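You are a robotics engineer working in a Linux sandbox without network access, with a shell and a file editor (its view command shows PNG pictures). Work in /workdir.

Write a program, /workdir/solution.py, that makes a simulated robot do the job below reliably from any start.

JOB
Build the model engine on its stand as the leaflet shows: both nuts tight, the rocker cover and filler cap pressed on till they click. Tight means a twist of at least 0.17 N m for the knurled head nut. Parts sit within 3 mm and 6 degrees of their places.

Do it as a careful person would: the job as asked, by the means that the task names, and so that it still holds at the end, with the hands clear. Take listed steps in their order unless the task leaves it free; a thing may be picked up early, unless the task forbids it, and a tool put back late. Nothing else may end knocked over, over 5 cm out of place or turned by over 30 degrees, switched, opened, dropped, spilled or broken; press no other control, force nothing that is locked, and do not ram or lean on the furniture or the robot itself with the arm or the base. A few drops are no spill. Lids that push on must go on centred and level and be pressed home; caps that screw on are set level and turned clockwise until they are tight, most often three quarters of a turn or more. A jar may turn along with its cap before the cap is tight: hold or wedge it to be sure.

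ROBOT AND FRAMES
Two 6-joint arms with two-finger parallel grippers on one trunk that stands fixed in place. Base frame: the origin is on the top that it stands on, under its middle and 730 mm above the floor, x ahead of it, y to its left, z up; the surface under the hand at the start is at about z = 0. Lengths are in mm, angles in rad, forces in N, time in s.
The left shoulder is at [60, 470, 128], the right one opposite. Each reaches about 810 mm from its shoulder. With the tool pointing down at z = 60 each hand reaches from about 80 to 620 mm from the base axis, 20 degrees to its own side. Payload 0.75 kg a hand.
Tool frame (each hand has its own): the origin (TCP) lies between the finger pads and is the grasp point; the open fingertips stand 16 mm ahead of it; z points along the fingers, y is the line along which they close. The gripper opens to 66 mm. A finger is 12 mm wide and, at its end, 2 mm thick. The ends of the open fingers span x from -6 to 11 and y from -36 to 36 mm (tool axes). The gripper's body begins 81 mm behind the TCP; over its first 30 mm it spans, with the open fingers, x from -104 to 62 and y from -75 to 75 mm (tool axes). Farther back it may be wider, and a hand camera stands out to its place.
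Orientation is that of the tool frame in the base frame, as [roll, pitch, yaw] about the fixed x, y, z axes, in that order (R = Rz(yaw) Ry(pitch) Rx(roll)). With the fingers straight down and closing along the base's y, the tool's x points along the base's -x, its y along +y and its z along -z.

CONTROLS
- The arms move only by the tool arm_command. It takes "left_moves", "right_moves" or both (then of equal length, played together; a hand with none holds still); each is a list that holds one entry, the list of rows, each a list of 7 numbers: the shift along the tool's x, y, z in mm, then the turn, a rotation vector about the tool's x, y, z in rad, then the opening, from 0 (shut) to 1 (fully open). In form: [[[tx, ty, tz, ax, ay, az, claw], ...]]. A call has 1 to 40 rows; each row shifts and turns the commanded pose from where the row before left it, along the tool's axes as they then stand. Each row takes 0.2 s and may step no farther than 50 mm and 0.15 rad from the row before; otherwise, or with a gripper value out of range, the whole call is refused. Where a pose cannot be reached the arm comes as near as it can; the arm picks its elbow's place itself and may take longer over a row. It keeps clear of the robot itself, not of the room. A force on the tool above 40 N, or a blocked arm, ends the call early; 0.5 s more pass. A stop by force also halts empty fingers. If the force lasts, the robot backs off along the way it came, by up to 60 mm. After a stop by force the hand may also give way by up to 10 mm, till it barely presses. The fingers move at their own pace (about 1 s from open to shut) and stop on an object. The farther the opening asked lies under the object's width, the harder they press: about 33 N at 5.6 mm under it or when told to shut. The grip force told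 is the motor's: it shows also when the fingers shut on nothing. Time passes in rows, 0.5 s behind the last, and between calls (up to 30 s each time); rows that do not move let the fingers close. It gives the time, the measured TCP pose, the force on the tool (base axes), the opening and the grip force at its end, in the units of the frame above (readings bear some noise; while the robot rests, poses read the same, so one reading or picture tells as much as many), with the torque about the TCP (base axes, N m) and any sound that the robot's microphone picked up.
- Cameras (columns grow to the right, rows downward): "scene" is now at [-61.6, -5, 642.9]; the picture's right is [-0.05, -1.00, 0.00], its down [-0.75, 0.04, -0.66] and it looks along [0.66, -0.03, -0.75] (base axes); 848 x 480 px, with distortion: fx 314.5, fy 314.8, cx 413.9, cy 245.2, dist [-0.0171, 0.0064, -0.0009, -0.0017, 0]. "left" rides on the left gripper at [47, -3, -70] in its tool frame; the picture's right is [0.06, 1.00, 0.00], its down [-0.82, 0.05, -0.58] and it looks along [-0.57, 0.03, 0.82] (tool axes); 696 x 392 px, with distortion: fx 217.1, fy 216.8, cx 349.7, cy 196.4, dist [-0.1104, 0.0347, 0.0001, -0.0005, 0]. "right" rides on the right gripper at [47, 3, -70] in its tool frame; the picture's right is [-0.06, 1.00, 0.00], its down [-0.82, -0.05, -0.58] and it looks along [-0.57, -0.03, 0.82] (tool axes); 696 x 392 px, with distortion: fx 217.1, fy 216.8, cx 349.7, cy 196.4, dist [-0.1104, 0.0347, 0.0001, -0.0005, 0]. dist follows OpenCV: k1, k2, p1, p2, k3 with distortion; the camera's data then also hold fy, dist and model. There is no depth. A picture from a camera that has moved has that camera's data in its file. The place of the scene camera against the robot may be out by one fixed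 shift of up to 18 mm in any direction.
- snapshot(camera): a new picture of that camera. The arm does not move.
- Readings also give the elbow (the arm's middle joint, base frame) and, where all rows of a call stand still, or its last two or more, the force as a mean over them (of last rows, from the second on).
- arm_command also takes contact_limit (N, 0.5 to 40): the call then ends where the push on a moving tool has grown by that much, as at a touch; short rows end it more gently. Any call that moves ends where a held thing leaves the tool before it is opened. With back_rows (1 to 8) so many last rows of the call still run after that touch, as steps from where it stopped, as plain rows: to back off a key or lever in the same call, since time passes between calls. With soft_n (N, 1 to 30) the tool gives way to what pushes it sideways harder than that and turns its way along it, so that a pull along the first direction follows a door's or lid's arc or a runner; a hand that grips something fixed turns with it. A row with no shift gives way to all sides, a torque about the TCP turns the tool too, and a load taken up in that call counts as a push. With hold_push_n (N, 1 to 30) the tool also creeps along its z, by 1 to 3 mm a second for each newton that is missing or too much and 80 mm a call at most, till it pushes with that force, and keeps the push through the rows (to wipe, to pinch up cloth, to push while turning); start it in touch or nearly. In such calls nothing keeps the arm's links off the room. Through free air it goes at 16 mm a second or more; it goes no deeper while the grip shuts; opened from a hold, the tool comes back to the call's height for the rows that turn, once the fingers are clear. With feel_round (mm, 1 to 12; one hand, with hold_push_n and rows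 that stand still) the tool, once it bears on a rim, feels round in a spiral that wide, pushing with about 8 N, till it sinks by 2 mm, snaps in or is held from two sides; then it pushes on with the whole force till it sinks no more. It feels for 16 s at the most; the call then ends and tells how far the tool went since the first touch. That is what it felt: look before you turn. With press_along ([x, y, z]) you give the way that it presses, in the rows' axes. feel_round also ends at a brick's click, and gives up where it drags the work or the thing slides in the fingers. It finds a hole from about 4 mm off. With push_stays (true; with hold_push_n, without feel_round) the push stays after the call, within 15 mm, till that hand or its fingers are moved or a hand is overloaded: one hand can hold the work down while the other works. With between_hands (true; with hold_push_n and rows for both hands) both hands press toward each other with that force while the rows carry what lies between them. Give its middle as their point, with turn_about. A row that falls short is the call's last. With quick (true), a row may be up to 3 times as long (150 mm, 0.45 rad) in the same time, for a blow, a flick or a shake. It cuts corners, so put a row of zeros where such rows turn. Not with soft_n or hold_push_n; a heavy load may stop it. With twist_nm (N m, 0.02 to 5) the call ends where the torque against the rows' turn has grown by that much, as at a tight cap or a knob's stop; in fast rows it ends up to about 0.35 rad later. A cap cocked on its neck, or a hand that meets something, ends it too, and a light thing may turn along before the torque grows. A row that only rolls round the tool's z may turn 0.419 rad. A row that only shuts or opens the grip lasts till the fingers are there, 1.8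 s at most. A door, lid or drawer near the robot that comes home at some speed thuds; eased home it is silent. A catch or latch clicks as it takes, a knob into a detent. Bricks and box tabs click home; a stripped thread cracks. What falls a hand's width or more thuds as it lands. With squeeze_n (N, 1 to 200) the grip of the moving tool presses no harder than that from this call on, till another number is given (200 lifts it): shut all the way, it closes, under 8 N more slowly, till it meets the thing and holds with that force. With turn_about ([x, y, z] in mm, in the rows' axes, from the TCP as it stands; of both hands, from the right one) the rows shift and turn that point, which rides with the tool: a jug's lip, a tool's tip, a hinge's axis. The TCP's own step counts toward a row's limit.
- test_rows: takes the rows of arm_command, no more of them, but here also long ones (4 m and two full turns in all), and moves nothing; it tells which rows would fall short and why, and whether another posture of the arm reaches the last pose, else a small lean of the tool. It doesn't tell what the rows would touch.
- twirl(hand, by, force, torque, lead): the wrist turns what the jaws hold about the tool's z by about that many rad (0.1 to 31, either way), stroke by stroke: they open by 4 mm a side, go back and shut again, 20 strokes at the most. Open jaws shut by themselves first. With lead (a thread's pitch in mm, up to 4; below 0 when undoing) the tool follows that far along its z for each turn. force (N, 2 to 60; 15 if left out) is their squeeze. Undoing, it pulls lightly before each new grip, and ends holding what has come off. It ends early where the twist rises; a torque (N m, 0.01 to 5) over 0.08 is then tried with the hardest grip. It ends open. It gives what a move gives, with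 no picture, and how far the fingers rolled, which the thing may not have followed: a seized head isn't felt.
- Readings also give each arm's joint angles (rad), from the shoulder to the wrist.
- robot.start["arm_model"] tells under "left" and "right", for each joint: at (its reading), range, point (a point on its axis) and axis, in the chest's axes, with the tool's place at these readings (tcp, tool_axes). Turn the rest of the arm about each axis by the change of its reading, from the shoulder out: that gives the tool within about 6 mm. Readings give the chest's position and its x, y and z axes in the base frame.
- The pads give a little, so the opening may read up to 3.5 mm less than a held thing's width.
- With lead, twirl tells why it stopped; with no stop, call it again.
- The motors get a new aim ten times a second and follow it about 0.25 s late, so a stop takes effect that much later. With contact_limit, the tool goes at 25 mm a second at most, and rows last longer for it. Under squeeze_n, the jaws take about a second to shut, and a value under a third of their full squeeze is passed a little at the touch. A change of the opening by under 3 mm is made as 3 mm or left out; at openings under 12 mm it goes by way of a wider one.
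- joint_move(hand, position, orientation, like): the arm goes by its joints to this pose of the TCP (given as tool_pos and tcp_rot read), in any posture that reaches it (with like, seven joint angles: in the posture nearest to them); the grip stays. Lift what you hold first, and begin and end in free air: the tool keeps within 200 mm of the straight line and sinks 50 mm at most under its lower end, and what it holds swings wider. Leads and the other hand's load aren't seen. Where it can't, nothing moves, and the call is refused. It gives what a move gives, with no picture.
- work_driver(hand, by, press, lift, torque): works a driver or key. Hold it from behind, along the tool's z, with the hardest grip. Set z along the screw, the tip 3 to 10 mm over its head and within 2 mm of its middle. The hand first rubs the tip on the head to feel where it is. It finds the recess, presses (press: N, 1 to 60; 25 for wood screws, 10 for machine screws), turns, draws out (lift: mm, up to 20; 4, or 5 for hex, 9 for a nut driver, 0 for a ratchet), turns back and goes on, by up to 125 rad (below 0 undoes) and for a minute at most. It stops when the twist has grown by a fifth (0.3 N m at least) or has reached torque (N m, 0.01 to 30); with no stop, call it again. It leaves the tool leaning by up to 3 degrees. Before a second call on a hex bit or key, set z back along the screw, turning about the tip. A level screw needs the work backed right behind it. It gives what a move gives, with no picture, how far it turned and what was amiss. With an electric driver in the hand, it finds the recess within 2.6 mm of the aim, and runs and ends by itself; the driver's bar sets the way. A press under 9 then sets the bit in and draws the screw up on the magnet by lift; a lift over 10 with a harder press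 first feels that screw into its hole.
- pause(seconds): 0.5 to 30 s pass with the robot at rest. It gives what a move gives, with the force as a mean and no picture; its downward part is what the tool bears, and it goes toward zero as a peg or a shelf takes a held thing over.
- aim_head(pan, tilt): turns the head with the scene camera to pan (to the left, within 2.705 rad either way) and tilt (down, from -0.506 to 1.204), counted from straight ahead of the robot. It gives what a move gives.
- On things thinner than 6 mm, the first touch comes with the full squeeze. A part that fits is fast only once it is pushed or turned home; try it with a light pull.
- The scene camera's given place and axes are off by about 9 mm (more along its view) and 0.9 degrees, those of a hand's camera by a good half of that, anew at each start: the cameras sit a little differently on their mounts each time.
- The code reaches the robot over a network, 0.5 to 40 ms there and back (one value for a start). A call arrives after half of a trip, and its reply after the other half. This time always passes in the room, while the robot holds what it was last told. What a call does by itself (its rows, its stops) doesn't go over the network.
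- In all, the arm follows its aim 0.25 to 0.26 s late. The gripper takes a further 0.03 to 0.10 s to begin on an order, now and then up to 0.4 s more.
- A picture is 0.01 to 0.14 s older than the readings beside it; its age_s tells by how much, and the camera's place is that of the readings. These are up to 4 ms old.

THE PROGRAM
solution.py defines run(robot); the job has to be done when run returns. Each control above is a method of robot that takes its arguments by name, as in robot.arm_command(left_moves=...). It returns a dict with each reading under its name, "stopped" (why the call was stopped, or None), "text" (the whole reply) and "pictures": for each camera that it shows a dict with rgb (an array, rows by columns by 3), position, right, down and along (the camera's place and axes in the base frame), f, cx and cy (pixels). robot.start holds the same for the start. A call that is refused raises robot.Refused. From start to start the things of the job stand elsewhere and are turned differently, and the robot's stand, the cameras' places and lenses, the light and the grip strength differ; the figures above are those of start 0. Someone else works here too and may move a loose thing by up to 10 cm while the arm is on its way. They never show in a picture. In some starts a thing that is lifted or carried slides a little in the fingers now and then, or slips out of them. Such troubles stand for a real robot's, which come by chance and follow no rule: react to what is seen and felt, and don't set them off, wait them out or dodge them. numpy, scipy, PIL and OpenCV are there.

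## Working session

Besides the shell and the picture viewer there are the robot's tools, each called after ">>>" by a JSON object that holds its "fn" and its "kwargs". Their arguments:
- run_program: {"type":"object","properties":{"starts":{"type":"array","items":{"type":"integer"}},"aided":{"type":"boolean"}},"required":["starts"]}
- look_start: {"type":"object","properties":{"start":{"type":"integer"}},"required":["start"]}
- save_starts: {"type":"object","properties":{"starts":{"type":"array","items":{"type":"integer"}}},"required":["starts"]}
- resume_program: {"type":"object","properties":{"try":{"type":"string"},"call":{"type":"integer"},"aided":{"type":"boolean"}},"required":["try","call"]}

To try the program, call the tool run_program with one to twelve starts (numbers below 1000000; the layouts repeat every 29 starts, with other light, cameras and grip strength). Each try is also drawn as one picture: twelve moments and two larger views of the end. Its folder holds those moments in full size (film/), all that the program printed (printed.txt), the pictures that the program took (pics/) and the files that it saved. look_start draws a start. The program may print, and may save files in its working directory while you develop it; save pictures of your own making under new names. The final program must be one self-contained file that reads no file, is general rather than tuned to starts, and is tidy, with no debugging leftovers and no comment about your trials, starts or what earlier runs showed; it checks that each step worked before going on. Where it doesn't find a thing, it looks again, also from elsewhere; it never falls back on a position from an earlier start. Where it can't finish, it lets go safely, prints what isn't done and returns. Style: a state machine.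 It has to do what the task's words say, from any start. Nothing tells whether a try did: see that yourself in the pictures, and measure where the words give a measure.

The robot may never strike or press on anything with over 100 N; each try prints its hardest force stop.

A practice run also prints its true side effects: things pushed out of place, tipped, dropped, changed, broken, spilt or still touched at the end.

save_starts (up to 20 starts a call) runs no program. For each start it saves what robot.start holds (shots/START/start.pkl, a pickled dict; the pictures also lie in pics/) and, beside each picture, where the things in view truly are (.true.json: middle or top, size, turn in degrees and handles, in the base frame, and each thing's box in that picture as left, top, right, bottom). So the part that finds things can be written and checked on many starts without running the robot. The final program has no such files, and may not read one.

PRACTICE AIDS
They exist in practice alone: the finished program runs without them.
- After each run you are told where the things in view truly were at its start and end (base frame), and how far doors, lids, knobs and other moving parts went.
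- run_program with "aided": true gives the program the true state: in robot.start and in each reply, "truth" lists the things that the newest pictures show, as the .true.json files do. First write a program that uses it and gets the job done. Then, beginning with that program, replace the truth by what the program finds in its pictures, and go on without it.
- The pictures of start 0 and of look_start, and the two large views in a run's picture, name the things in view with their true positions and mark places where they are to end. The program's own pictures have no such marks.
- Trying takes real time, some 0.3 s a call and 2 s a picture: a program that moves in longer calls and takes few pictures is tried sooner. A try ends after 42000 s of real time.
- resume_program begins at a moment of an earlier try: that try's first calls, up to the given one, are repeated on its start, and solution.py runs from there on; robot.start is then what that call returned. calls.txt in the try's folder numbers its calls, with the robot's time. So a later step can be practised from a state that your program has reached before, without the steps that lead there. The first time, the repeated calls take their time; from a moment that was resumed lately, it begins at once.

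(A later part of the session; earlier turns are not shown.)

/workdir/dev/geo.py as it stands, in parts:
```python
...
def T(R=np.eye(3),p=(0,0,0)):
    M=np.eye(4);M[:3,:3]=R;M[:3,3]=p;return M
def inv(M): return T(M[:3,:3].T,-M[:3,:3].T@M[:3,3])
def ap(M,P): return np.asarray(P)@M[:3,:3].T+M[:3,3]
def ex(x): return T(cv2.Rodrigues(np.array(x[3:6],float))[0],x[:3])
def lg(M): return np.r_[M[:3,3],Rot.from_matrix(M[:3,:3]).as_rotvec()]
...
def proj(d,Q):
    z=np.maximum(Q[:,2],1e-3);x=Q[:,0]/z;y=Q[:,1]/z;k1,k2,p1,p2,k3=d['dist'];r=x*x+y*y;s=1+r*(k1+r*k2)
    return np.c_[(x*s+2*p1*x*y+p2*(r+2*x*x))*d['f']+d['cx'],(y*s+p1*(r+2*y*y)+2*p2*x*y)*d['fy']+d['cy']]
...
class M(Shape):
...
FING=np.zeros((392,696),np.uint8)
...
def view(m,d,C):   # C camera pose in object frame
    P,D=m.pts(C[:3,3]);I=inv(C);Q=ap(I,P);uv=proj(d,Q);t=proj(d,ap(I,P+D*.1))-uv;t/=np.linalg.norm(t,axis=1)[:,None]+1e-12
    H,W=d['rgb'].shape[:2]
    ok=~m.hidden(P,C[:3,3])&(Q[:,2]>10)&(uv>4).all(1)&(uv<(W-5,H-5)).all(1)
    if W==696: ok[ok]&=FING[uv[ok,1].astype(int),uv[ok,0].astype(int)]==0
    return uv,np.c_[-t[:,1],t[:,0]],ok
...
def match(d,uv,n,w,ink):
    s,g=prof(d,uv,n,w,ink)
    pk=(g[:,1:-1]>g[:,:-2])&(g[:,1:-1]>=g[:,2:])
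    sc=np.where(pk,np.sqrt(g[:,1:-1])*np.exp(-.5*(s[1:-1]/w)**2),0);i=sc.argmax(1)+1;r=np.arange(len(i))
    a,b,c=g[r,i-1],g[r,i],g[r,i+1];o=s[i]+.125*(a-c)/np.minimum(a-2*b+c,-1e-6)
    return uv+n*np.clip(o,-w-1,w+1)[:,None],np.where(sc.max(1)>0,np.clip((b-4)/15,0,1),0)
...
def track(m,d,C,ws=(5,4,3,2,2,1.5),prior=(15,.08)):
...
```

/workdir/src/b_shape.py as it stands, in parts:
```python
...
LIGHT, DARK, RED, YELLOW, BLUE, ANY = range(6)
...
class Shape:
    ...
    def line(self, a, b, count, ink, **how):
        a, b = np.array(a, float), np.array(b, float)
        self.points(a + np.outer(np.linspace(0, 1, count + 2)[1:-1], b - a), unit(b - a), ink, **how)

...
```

View /workdir/pics/a.png

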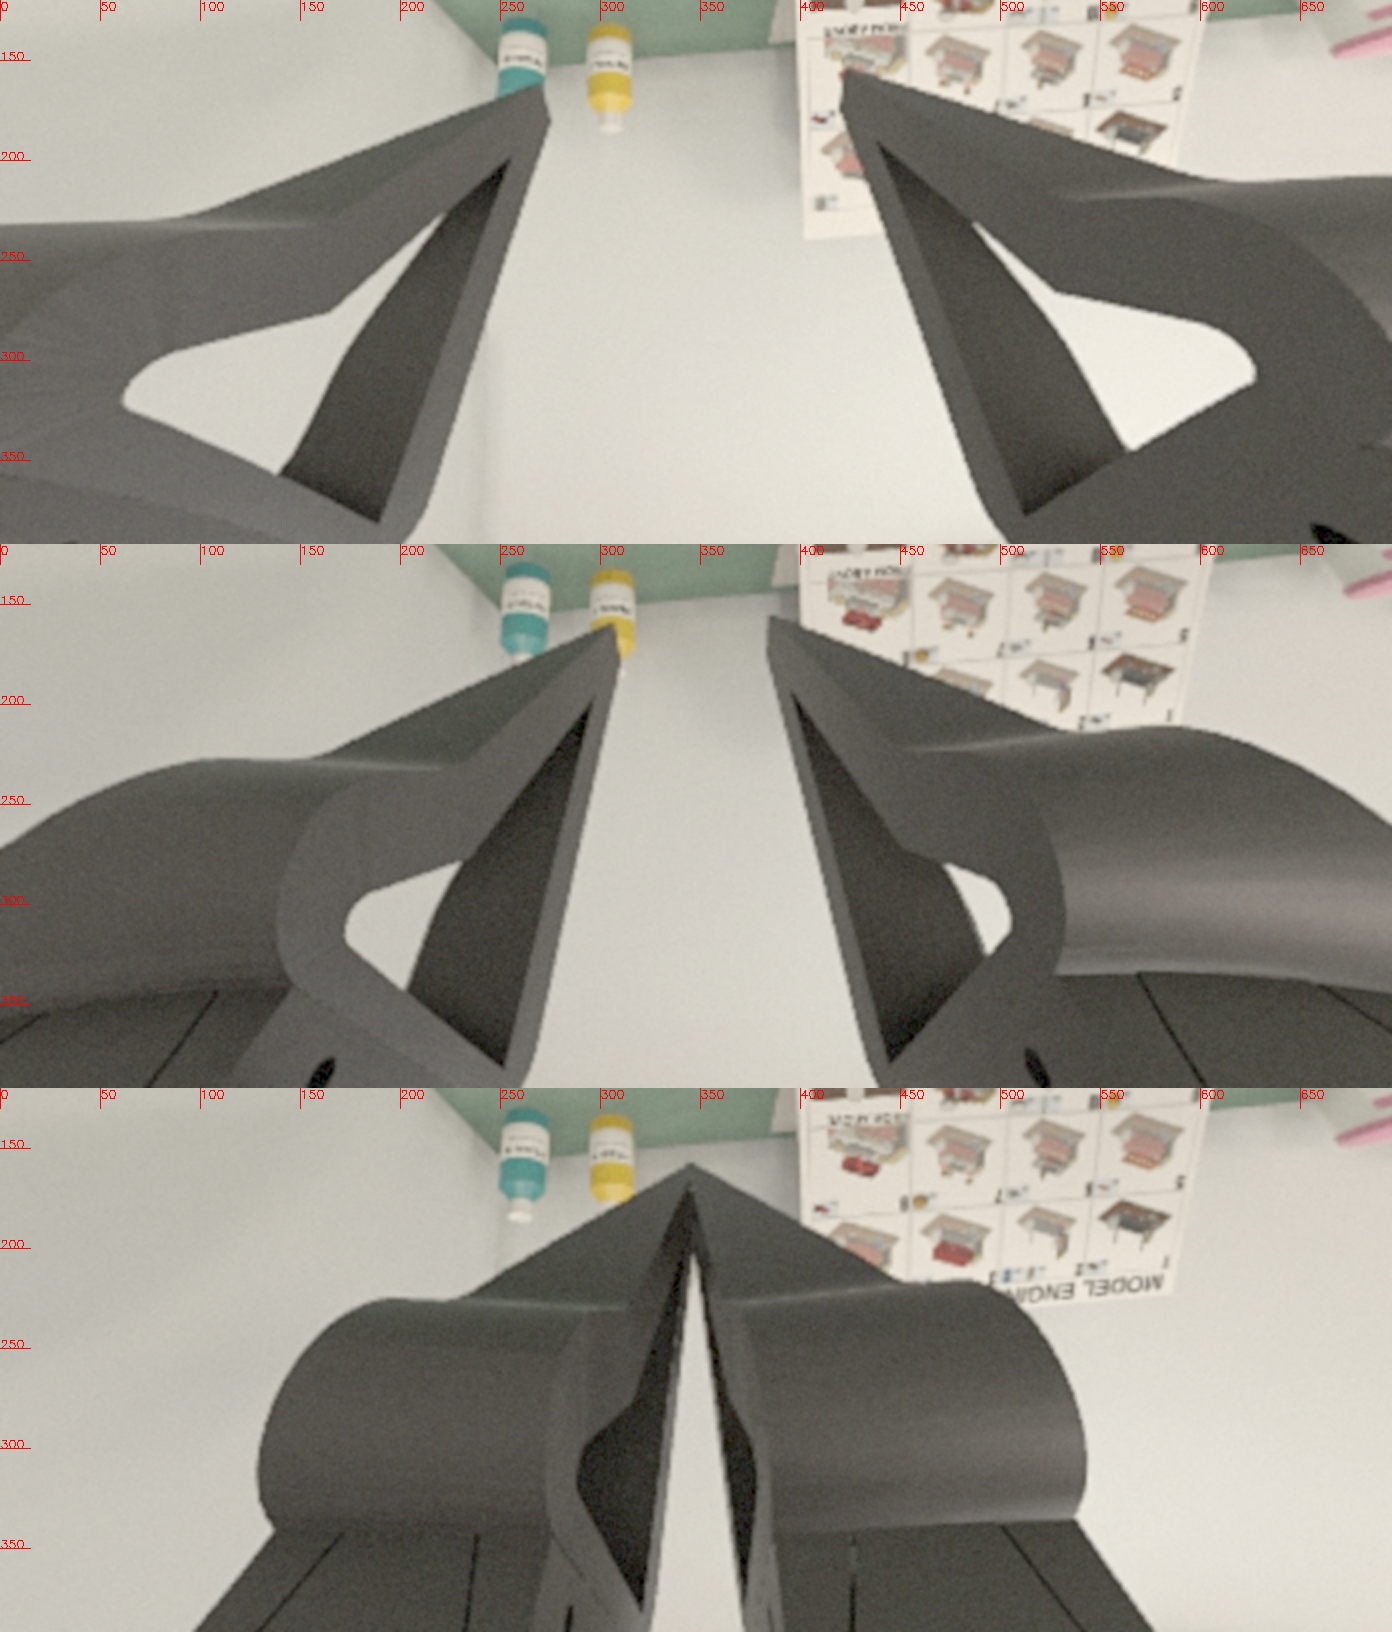

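```bash
cd /workdir/dev; cat > g_fing.py <<'E'
import geo
from geo import *
np.set_printoptions(suppress=True,linewidth=200,precision=2)
geo.FING[:]=0
MT={'left':ex([47.5,-1.8,-70.1,-0.490,-0.462,1.460]),'right':ex([47.7,3.9,-70.8,-0.469,-0.498,1.575])}
L=pickle.load(open('../runs/007_start8/log.pkl','rb'))
pts=dict(A=[(271,163),(422,154),(307,161),(384,156)],B=[(275,180),(420,172),(310,178),(383,174)],C=[(105,225),(590,208),(160,227),(528,213)],D=[(215,370),(485,362),(268,368),(428,363)],
E=[(163,277),(528,266),(236,276),(450,273)],G=[(256,197),(438,190),(297,195),(395,191)],H=[(90,295),(598,280),(186,293),(492,287)],I=[(62,323),(627,310),(173,320),(505,313)],K=[(189,381),(512,378),(252,381),(444,379)])
P={}
for k,v in pts.items():
    def f(x):
        return np.concatenate([proj(L[0]['pic'],ap(inv(MT['right']),[[x[0],s*(x[1]+w/2),x[2]]]))[0]-u for (w,s),u in zip([(66,-1),(66,1),(33,-1),(33,1)],v)])
    P[k]=f
def F(x):
    global MT
    M0=MT['right'];MT['right']=M0@ex(x[:6]);r=np.concatenate([f(x[6+3*i:9+3*i]) for i,f in enumerate(P.values())]+[x[:6]/[3,3,3,.006,.006,.006]]);MT['right']=M0;return r
o=least_squares(F,np.r_[np.zeros(6),np.tile([0,3,0.],9)],x_scale='jac',loss='soft_l1');V=dict(zip(P,o.x[6:].reshape(-1,3)));print(o.x[:6],V)
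LINES=[('A','C',24),('B','A',6),('D','B',24),('E','F',8),('H','E',8),('J','I',8)]
def mk(V,w):
    V=dict(V);V['F']=V['E']+.55*(V['G']-V['E']);V['J']=V['I']+.5*(V['K']-V['I']);m=M()
    for a,b,n in LINES:
        if a in 'EHJ' and w<60: continue
        a=V[a]+[0,w/2,0];b=V[b]+[0,w/2,0];m.line(b,a,n,DARK);m.line(a*[1,-1,1],b*[1,-1,1],n,DARK)
    return m
groups=[]
for n in(8,9):
    L=pickle.load(open(f'../runs/007_start{n}/log.pkl','rb'))
    for h in MT: groups.append((h,[(e['pic'],e['r'][h+'_width']) for e in L if e['cam']==h and e['r'][h+'_width']>5]))
for s in range(32):
    st=pickle.load(open(f'../shots/{s}/start.pkl','rb'))
    for h in MT: groups.append((h,[(st['pictures'][h],66)]))
Cs=[];keep=[]
for h,g in groups:
    m=mk(V,66);C,r=track(m,g[0][0],MT[h],ws=(30,25,20,15,10,8,5,3,2),prior=(3,.006));Cs.append(C);keep.append(r)
print(np.array(keep))
keys=list(V);v=np.concatenate([V[k] for k in keys]);v0=v.copy();nk=len(v);mkv=lambda v,w:mk(dict(zip(keys,v.reshape(-1,3))),w)
for w in (4,3,2,2,1.5,1.5):
    N=nk+6*len(Cs);H=np.zeros((N,N));b=np.zeros(N);H[:nk,:nk]=np.eye(nk)/8**2;b[:nk]=(v0-v)/8**2;res=[];cache={}
    for i,((h,g),C) in enumerate(zip(groups,Cs)):
        ix=np.r_[:nk,nk+6*i:nk+6*i+6];W0=1/np.array([3,3,3,.006,.006,.006])**2;H[ix[nk:],ix[nk:]]+=W0;b[ix[nk:]]-=W0*lg(inv(MT[h])@C)
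        for d,wd in g:
            if wd not in cache: cache[wd]=[mkv(v+e*.01,wd) for e in np.vstack([np.zeros(nk),np.eye(nk)])]
            ms=cache[wd];uv,n,ok=view(ms[0],d,C);n=n[ok];tg,wt=match(d,uv[ok],n,w,ms[0].rows[ok,13])
            f=lambda m,C:((proj(d,ap(inv(C),m.rows[ok,:3]))-tg)*n).sum(1)
            r=f(ms[0],C);J=np.array([(f(mm,C)-r)/.01 for mm in ms[1:]]+[(f(ms[0],C@ex(e*1e-4))-r)/1e-4 for e in np.eye(6)]).T
            W=wt**2/(1+(r/(w/3))**2)**2/.3**2;H[np.ix_(ix,ix)]+=J.T@(J*W[:,None]);b[ix]-=J.T@(W*r);res.append(np.median(np.abs(r)))
    x=np.linalg.solve(H,b);v+=x[:nk];Cs=[C@ex(x[nk+6*i:nk+6*i+6]) for i,C in enumerate(Cs)]
print(np.array(res));print(dict(zip(keys,v.reshape(-1,3))))
for h in MT:
    E=np.array([lg(inv(MT[h])@C)*[1,1,1,57,57,57] for (hh,g),C in zip(groups,Cs) if hh==h]);print(h,E.mean(0),E.std(0),np.abs(E).max(0));print(E[[0,10,1,11,4]])
E
python3 g_fing.py
```

```text
[ 0.35 -0.02 -0.01 -0.    0.   -0.01] {'A': array([-17.61,   7.16, -56.65]), 'B': array([-17.61,   7.16, -56.65]), 'C': array([-17.61,   7.16, -56.65]), 'D': array([-17.61,   7.16, -56.65]), 'E': array([-17.61,   7.16, -56.65]), 'G': array([-17.61,   7.16, -56.65]), 'H': array([-17.61,   7.16, -56.65]), 'I': array([-17.61,   7.16, -56.65]), 'K': array([-17.61,   7.16, -56.65])}
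[9 9 9 9 9 9 9 9 9 9 9 9 9 9 9 9 9 9 9 9 9 9 9 9 9 9 9 9 9 9 9 9 9 9 9 9 9 9 9 9 9 9 9 9 9 9 9 9 9 9 9 9 9 9 9 9 9 9 9 9 9 9 9 9 9 9 9 9]Traceback (most recent call last):
  File "/workdir/dev/g_fing.py", line 43, in <module>
    ms=cache[wd];uv,n,ok=view(ms[0],d,C);n=n[ok];tg,wt=match(d,uv[ok],n,w,ms[0].rows[ok,13])
                                                       ~~~~~^^^^^^^^^^^^^^^^^^^^^^^^^^^^^^^^
  File "/workdir/dev/geo.py", line 41, in match
    s,g=prof(d,uv,n,w,ink)
        ~~~~^^^^^^^^^^^^^^
  File "/workdir/dev/geo.py", line 37, in prof
    v=v+cv2.remap(feat(d),g[...,0],g[...,1],cv2.INTER_CUBIC,borderMode=cv2.BORDER_REPLICATE)/3
        ~~~~~~~~~^^^^^^^^^^^^^^^^^^^^^^^^^^^^^^^^^^^^^^^^^^^^^^^^^^^^^^^^^^^^^^^^^^^^^^^^^^^
cv2.error: OpenCV(4.12.0) /io/opencv/modules/imgproc/src/imgwarp.cpp:1703: error: (-215:Assertion failed) !_map1.empty() in function 'remap'
```

```bash
cd /workdir/dev; sed -i 's/    def f(x):$/    def f(x,v=v):/' g_fing.py; python3 g_fing.py
```

```text
[-0.2   0.01  0.01  0.    0.01 -0.01] {'A': array([ 7.49,  0.24, 15.41]), 'B': array([-0.39, -0.12, 13.78]), 'C': array([ 14.58,  28.64, -33.02]), 'D': array([-23.97,   5.67, -51.9 ]), 'E': array([ 10.76,   5.2 , -45.47]), 'G': array([ 1.59,  2.16, -2.92]), 'H': array([ 17.87,   7.3 , -53.39]), 'I': array([ 16.75,   7.79, -56.97]), 'K': array([-17.22,   6.96, -56.69])}
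[0.72 0.73 0.33 0.67 0.61 0.71 0.58 0.82 0.7  0.6  0.66 0.64 0.45 0.71 0.5  0.59 0.4  0.72 0.44 0.48 0.51 0.82 0.33 0.31 0.22 0.35 0.22 0.23 0.49 0.2  0.34 0.53 0.45 0.3  0.6  0.75 0.39 0.32 0.28
 0.65 0.41 0.24 0.52 0.62 0.83 0.53 0.51 0.73 0.44 0.2  0.59 0.69 0.35 0.63 0.71 0.78 0.66 0.19 0.54 0.7  0.34 0.47 0.52 0.64 0.58 0.22 0.86 0.39]
[0.2  0.14 0.2  0.18 0.21 0.18 0.19 0.17 0.18 0.22 0.23 0.11 0.17 0.15 0.2  0.2  0.15 0.16 0.13 0.23 0.25 0.21 0.21 0.2  0.23 0.18 0.24 0.22 0.19 0.21 0.23 0.19 0.2  0.22 0.3  0.25 0.25 0.2  0.23
 0.3  0.19 0.3  0.19 0.22 0.23 0.21 0.22 0.2  0.24 0.19 0.21 0.21 0.23 0.19 0.24 0.19 0.23 0.2  0.23 0.2  0.23 0.22 0.22 0.23 0.27 0.18 0.22 0.2  0.18 0.23 0.24 0.18 0.21 0.21 0.23 0.21 0.26 0.21
 0.22 0.19 0.21 0.19 0.19 0.24]
{'A': array([ 8.54,  0.34, 17.09]), 'B': array([-1.46,  0.01, 16.25]), 'C': array([ 18.61,  25.5 , -36.49]), 'D': array([-25.42,   6.69, -49.2 ]), 'E': array([  9.51,   6.89, -42.97]), 'G': array([ 1.77,  3.32, -2.87]), 'H': array([ 12.7 ,   8.68, -42.45]), 'I': array([ 21.75,   7.22, -55.83]), 'K': array([-16.15,   6.67, -55.97])}
left [-0.93 -0.59 -0.24 -0.03  0.16 -0.03] [2.74 2.86 6.94 0.3  0.31 0.32] [ 7.45  6.09 15.17  0.99  0.75  0.76]
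[[-0.94 -1.98 -0.1  -0.01  0.05  0.31]
 [-0.81 -1.92 -0.09  0.02 -0.04  0.31]
 [ 1.88  1.61 15.17 -0.08  0.48 -0.41]
 [ 1.89  1.81 14.94  0.05  0.46 -0.44]
 [-3.7   4.1  11.21  0.29  0.6   0.01]]
right [-1.54  0.69  0.2   0.03  0.11  0.1 ] [2.45 2.59 5.8  0.32 0.25 0.37] [ 7.24  6.55 18.11  0.77  0.54  0.93]
[[ 0.37 -1.56  0.97 -0.39  0.18 -0.45]
 [ 0.28 -1.46  1.01 -0.33  0.23 -0.47]
 [-7.04  3.11 -1.1  -0.05  0.17  0.18]
 [-7.24  3.63 -1.59  0.22  0.26  0.18]
 [ 0.47 -1.1  -4.76 -0.09 -0.18 -0.06]]
```

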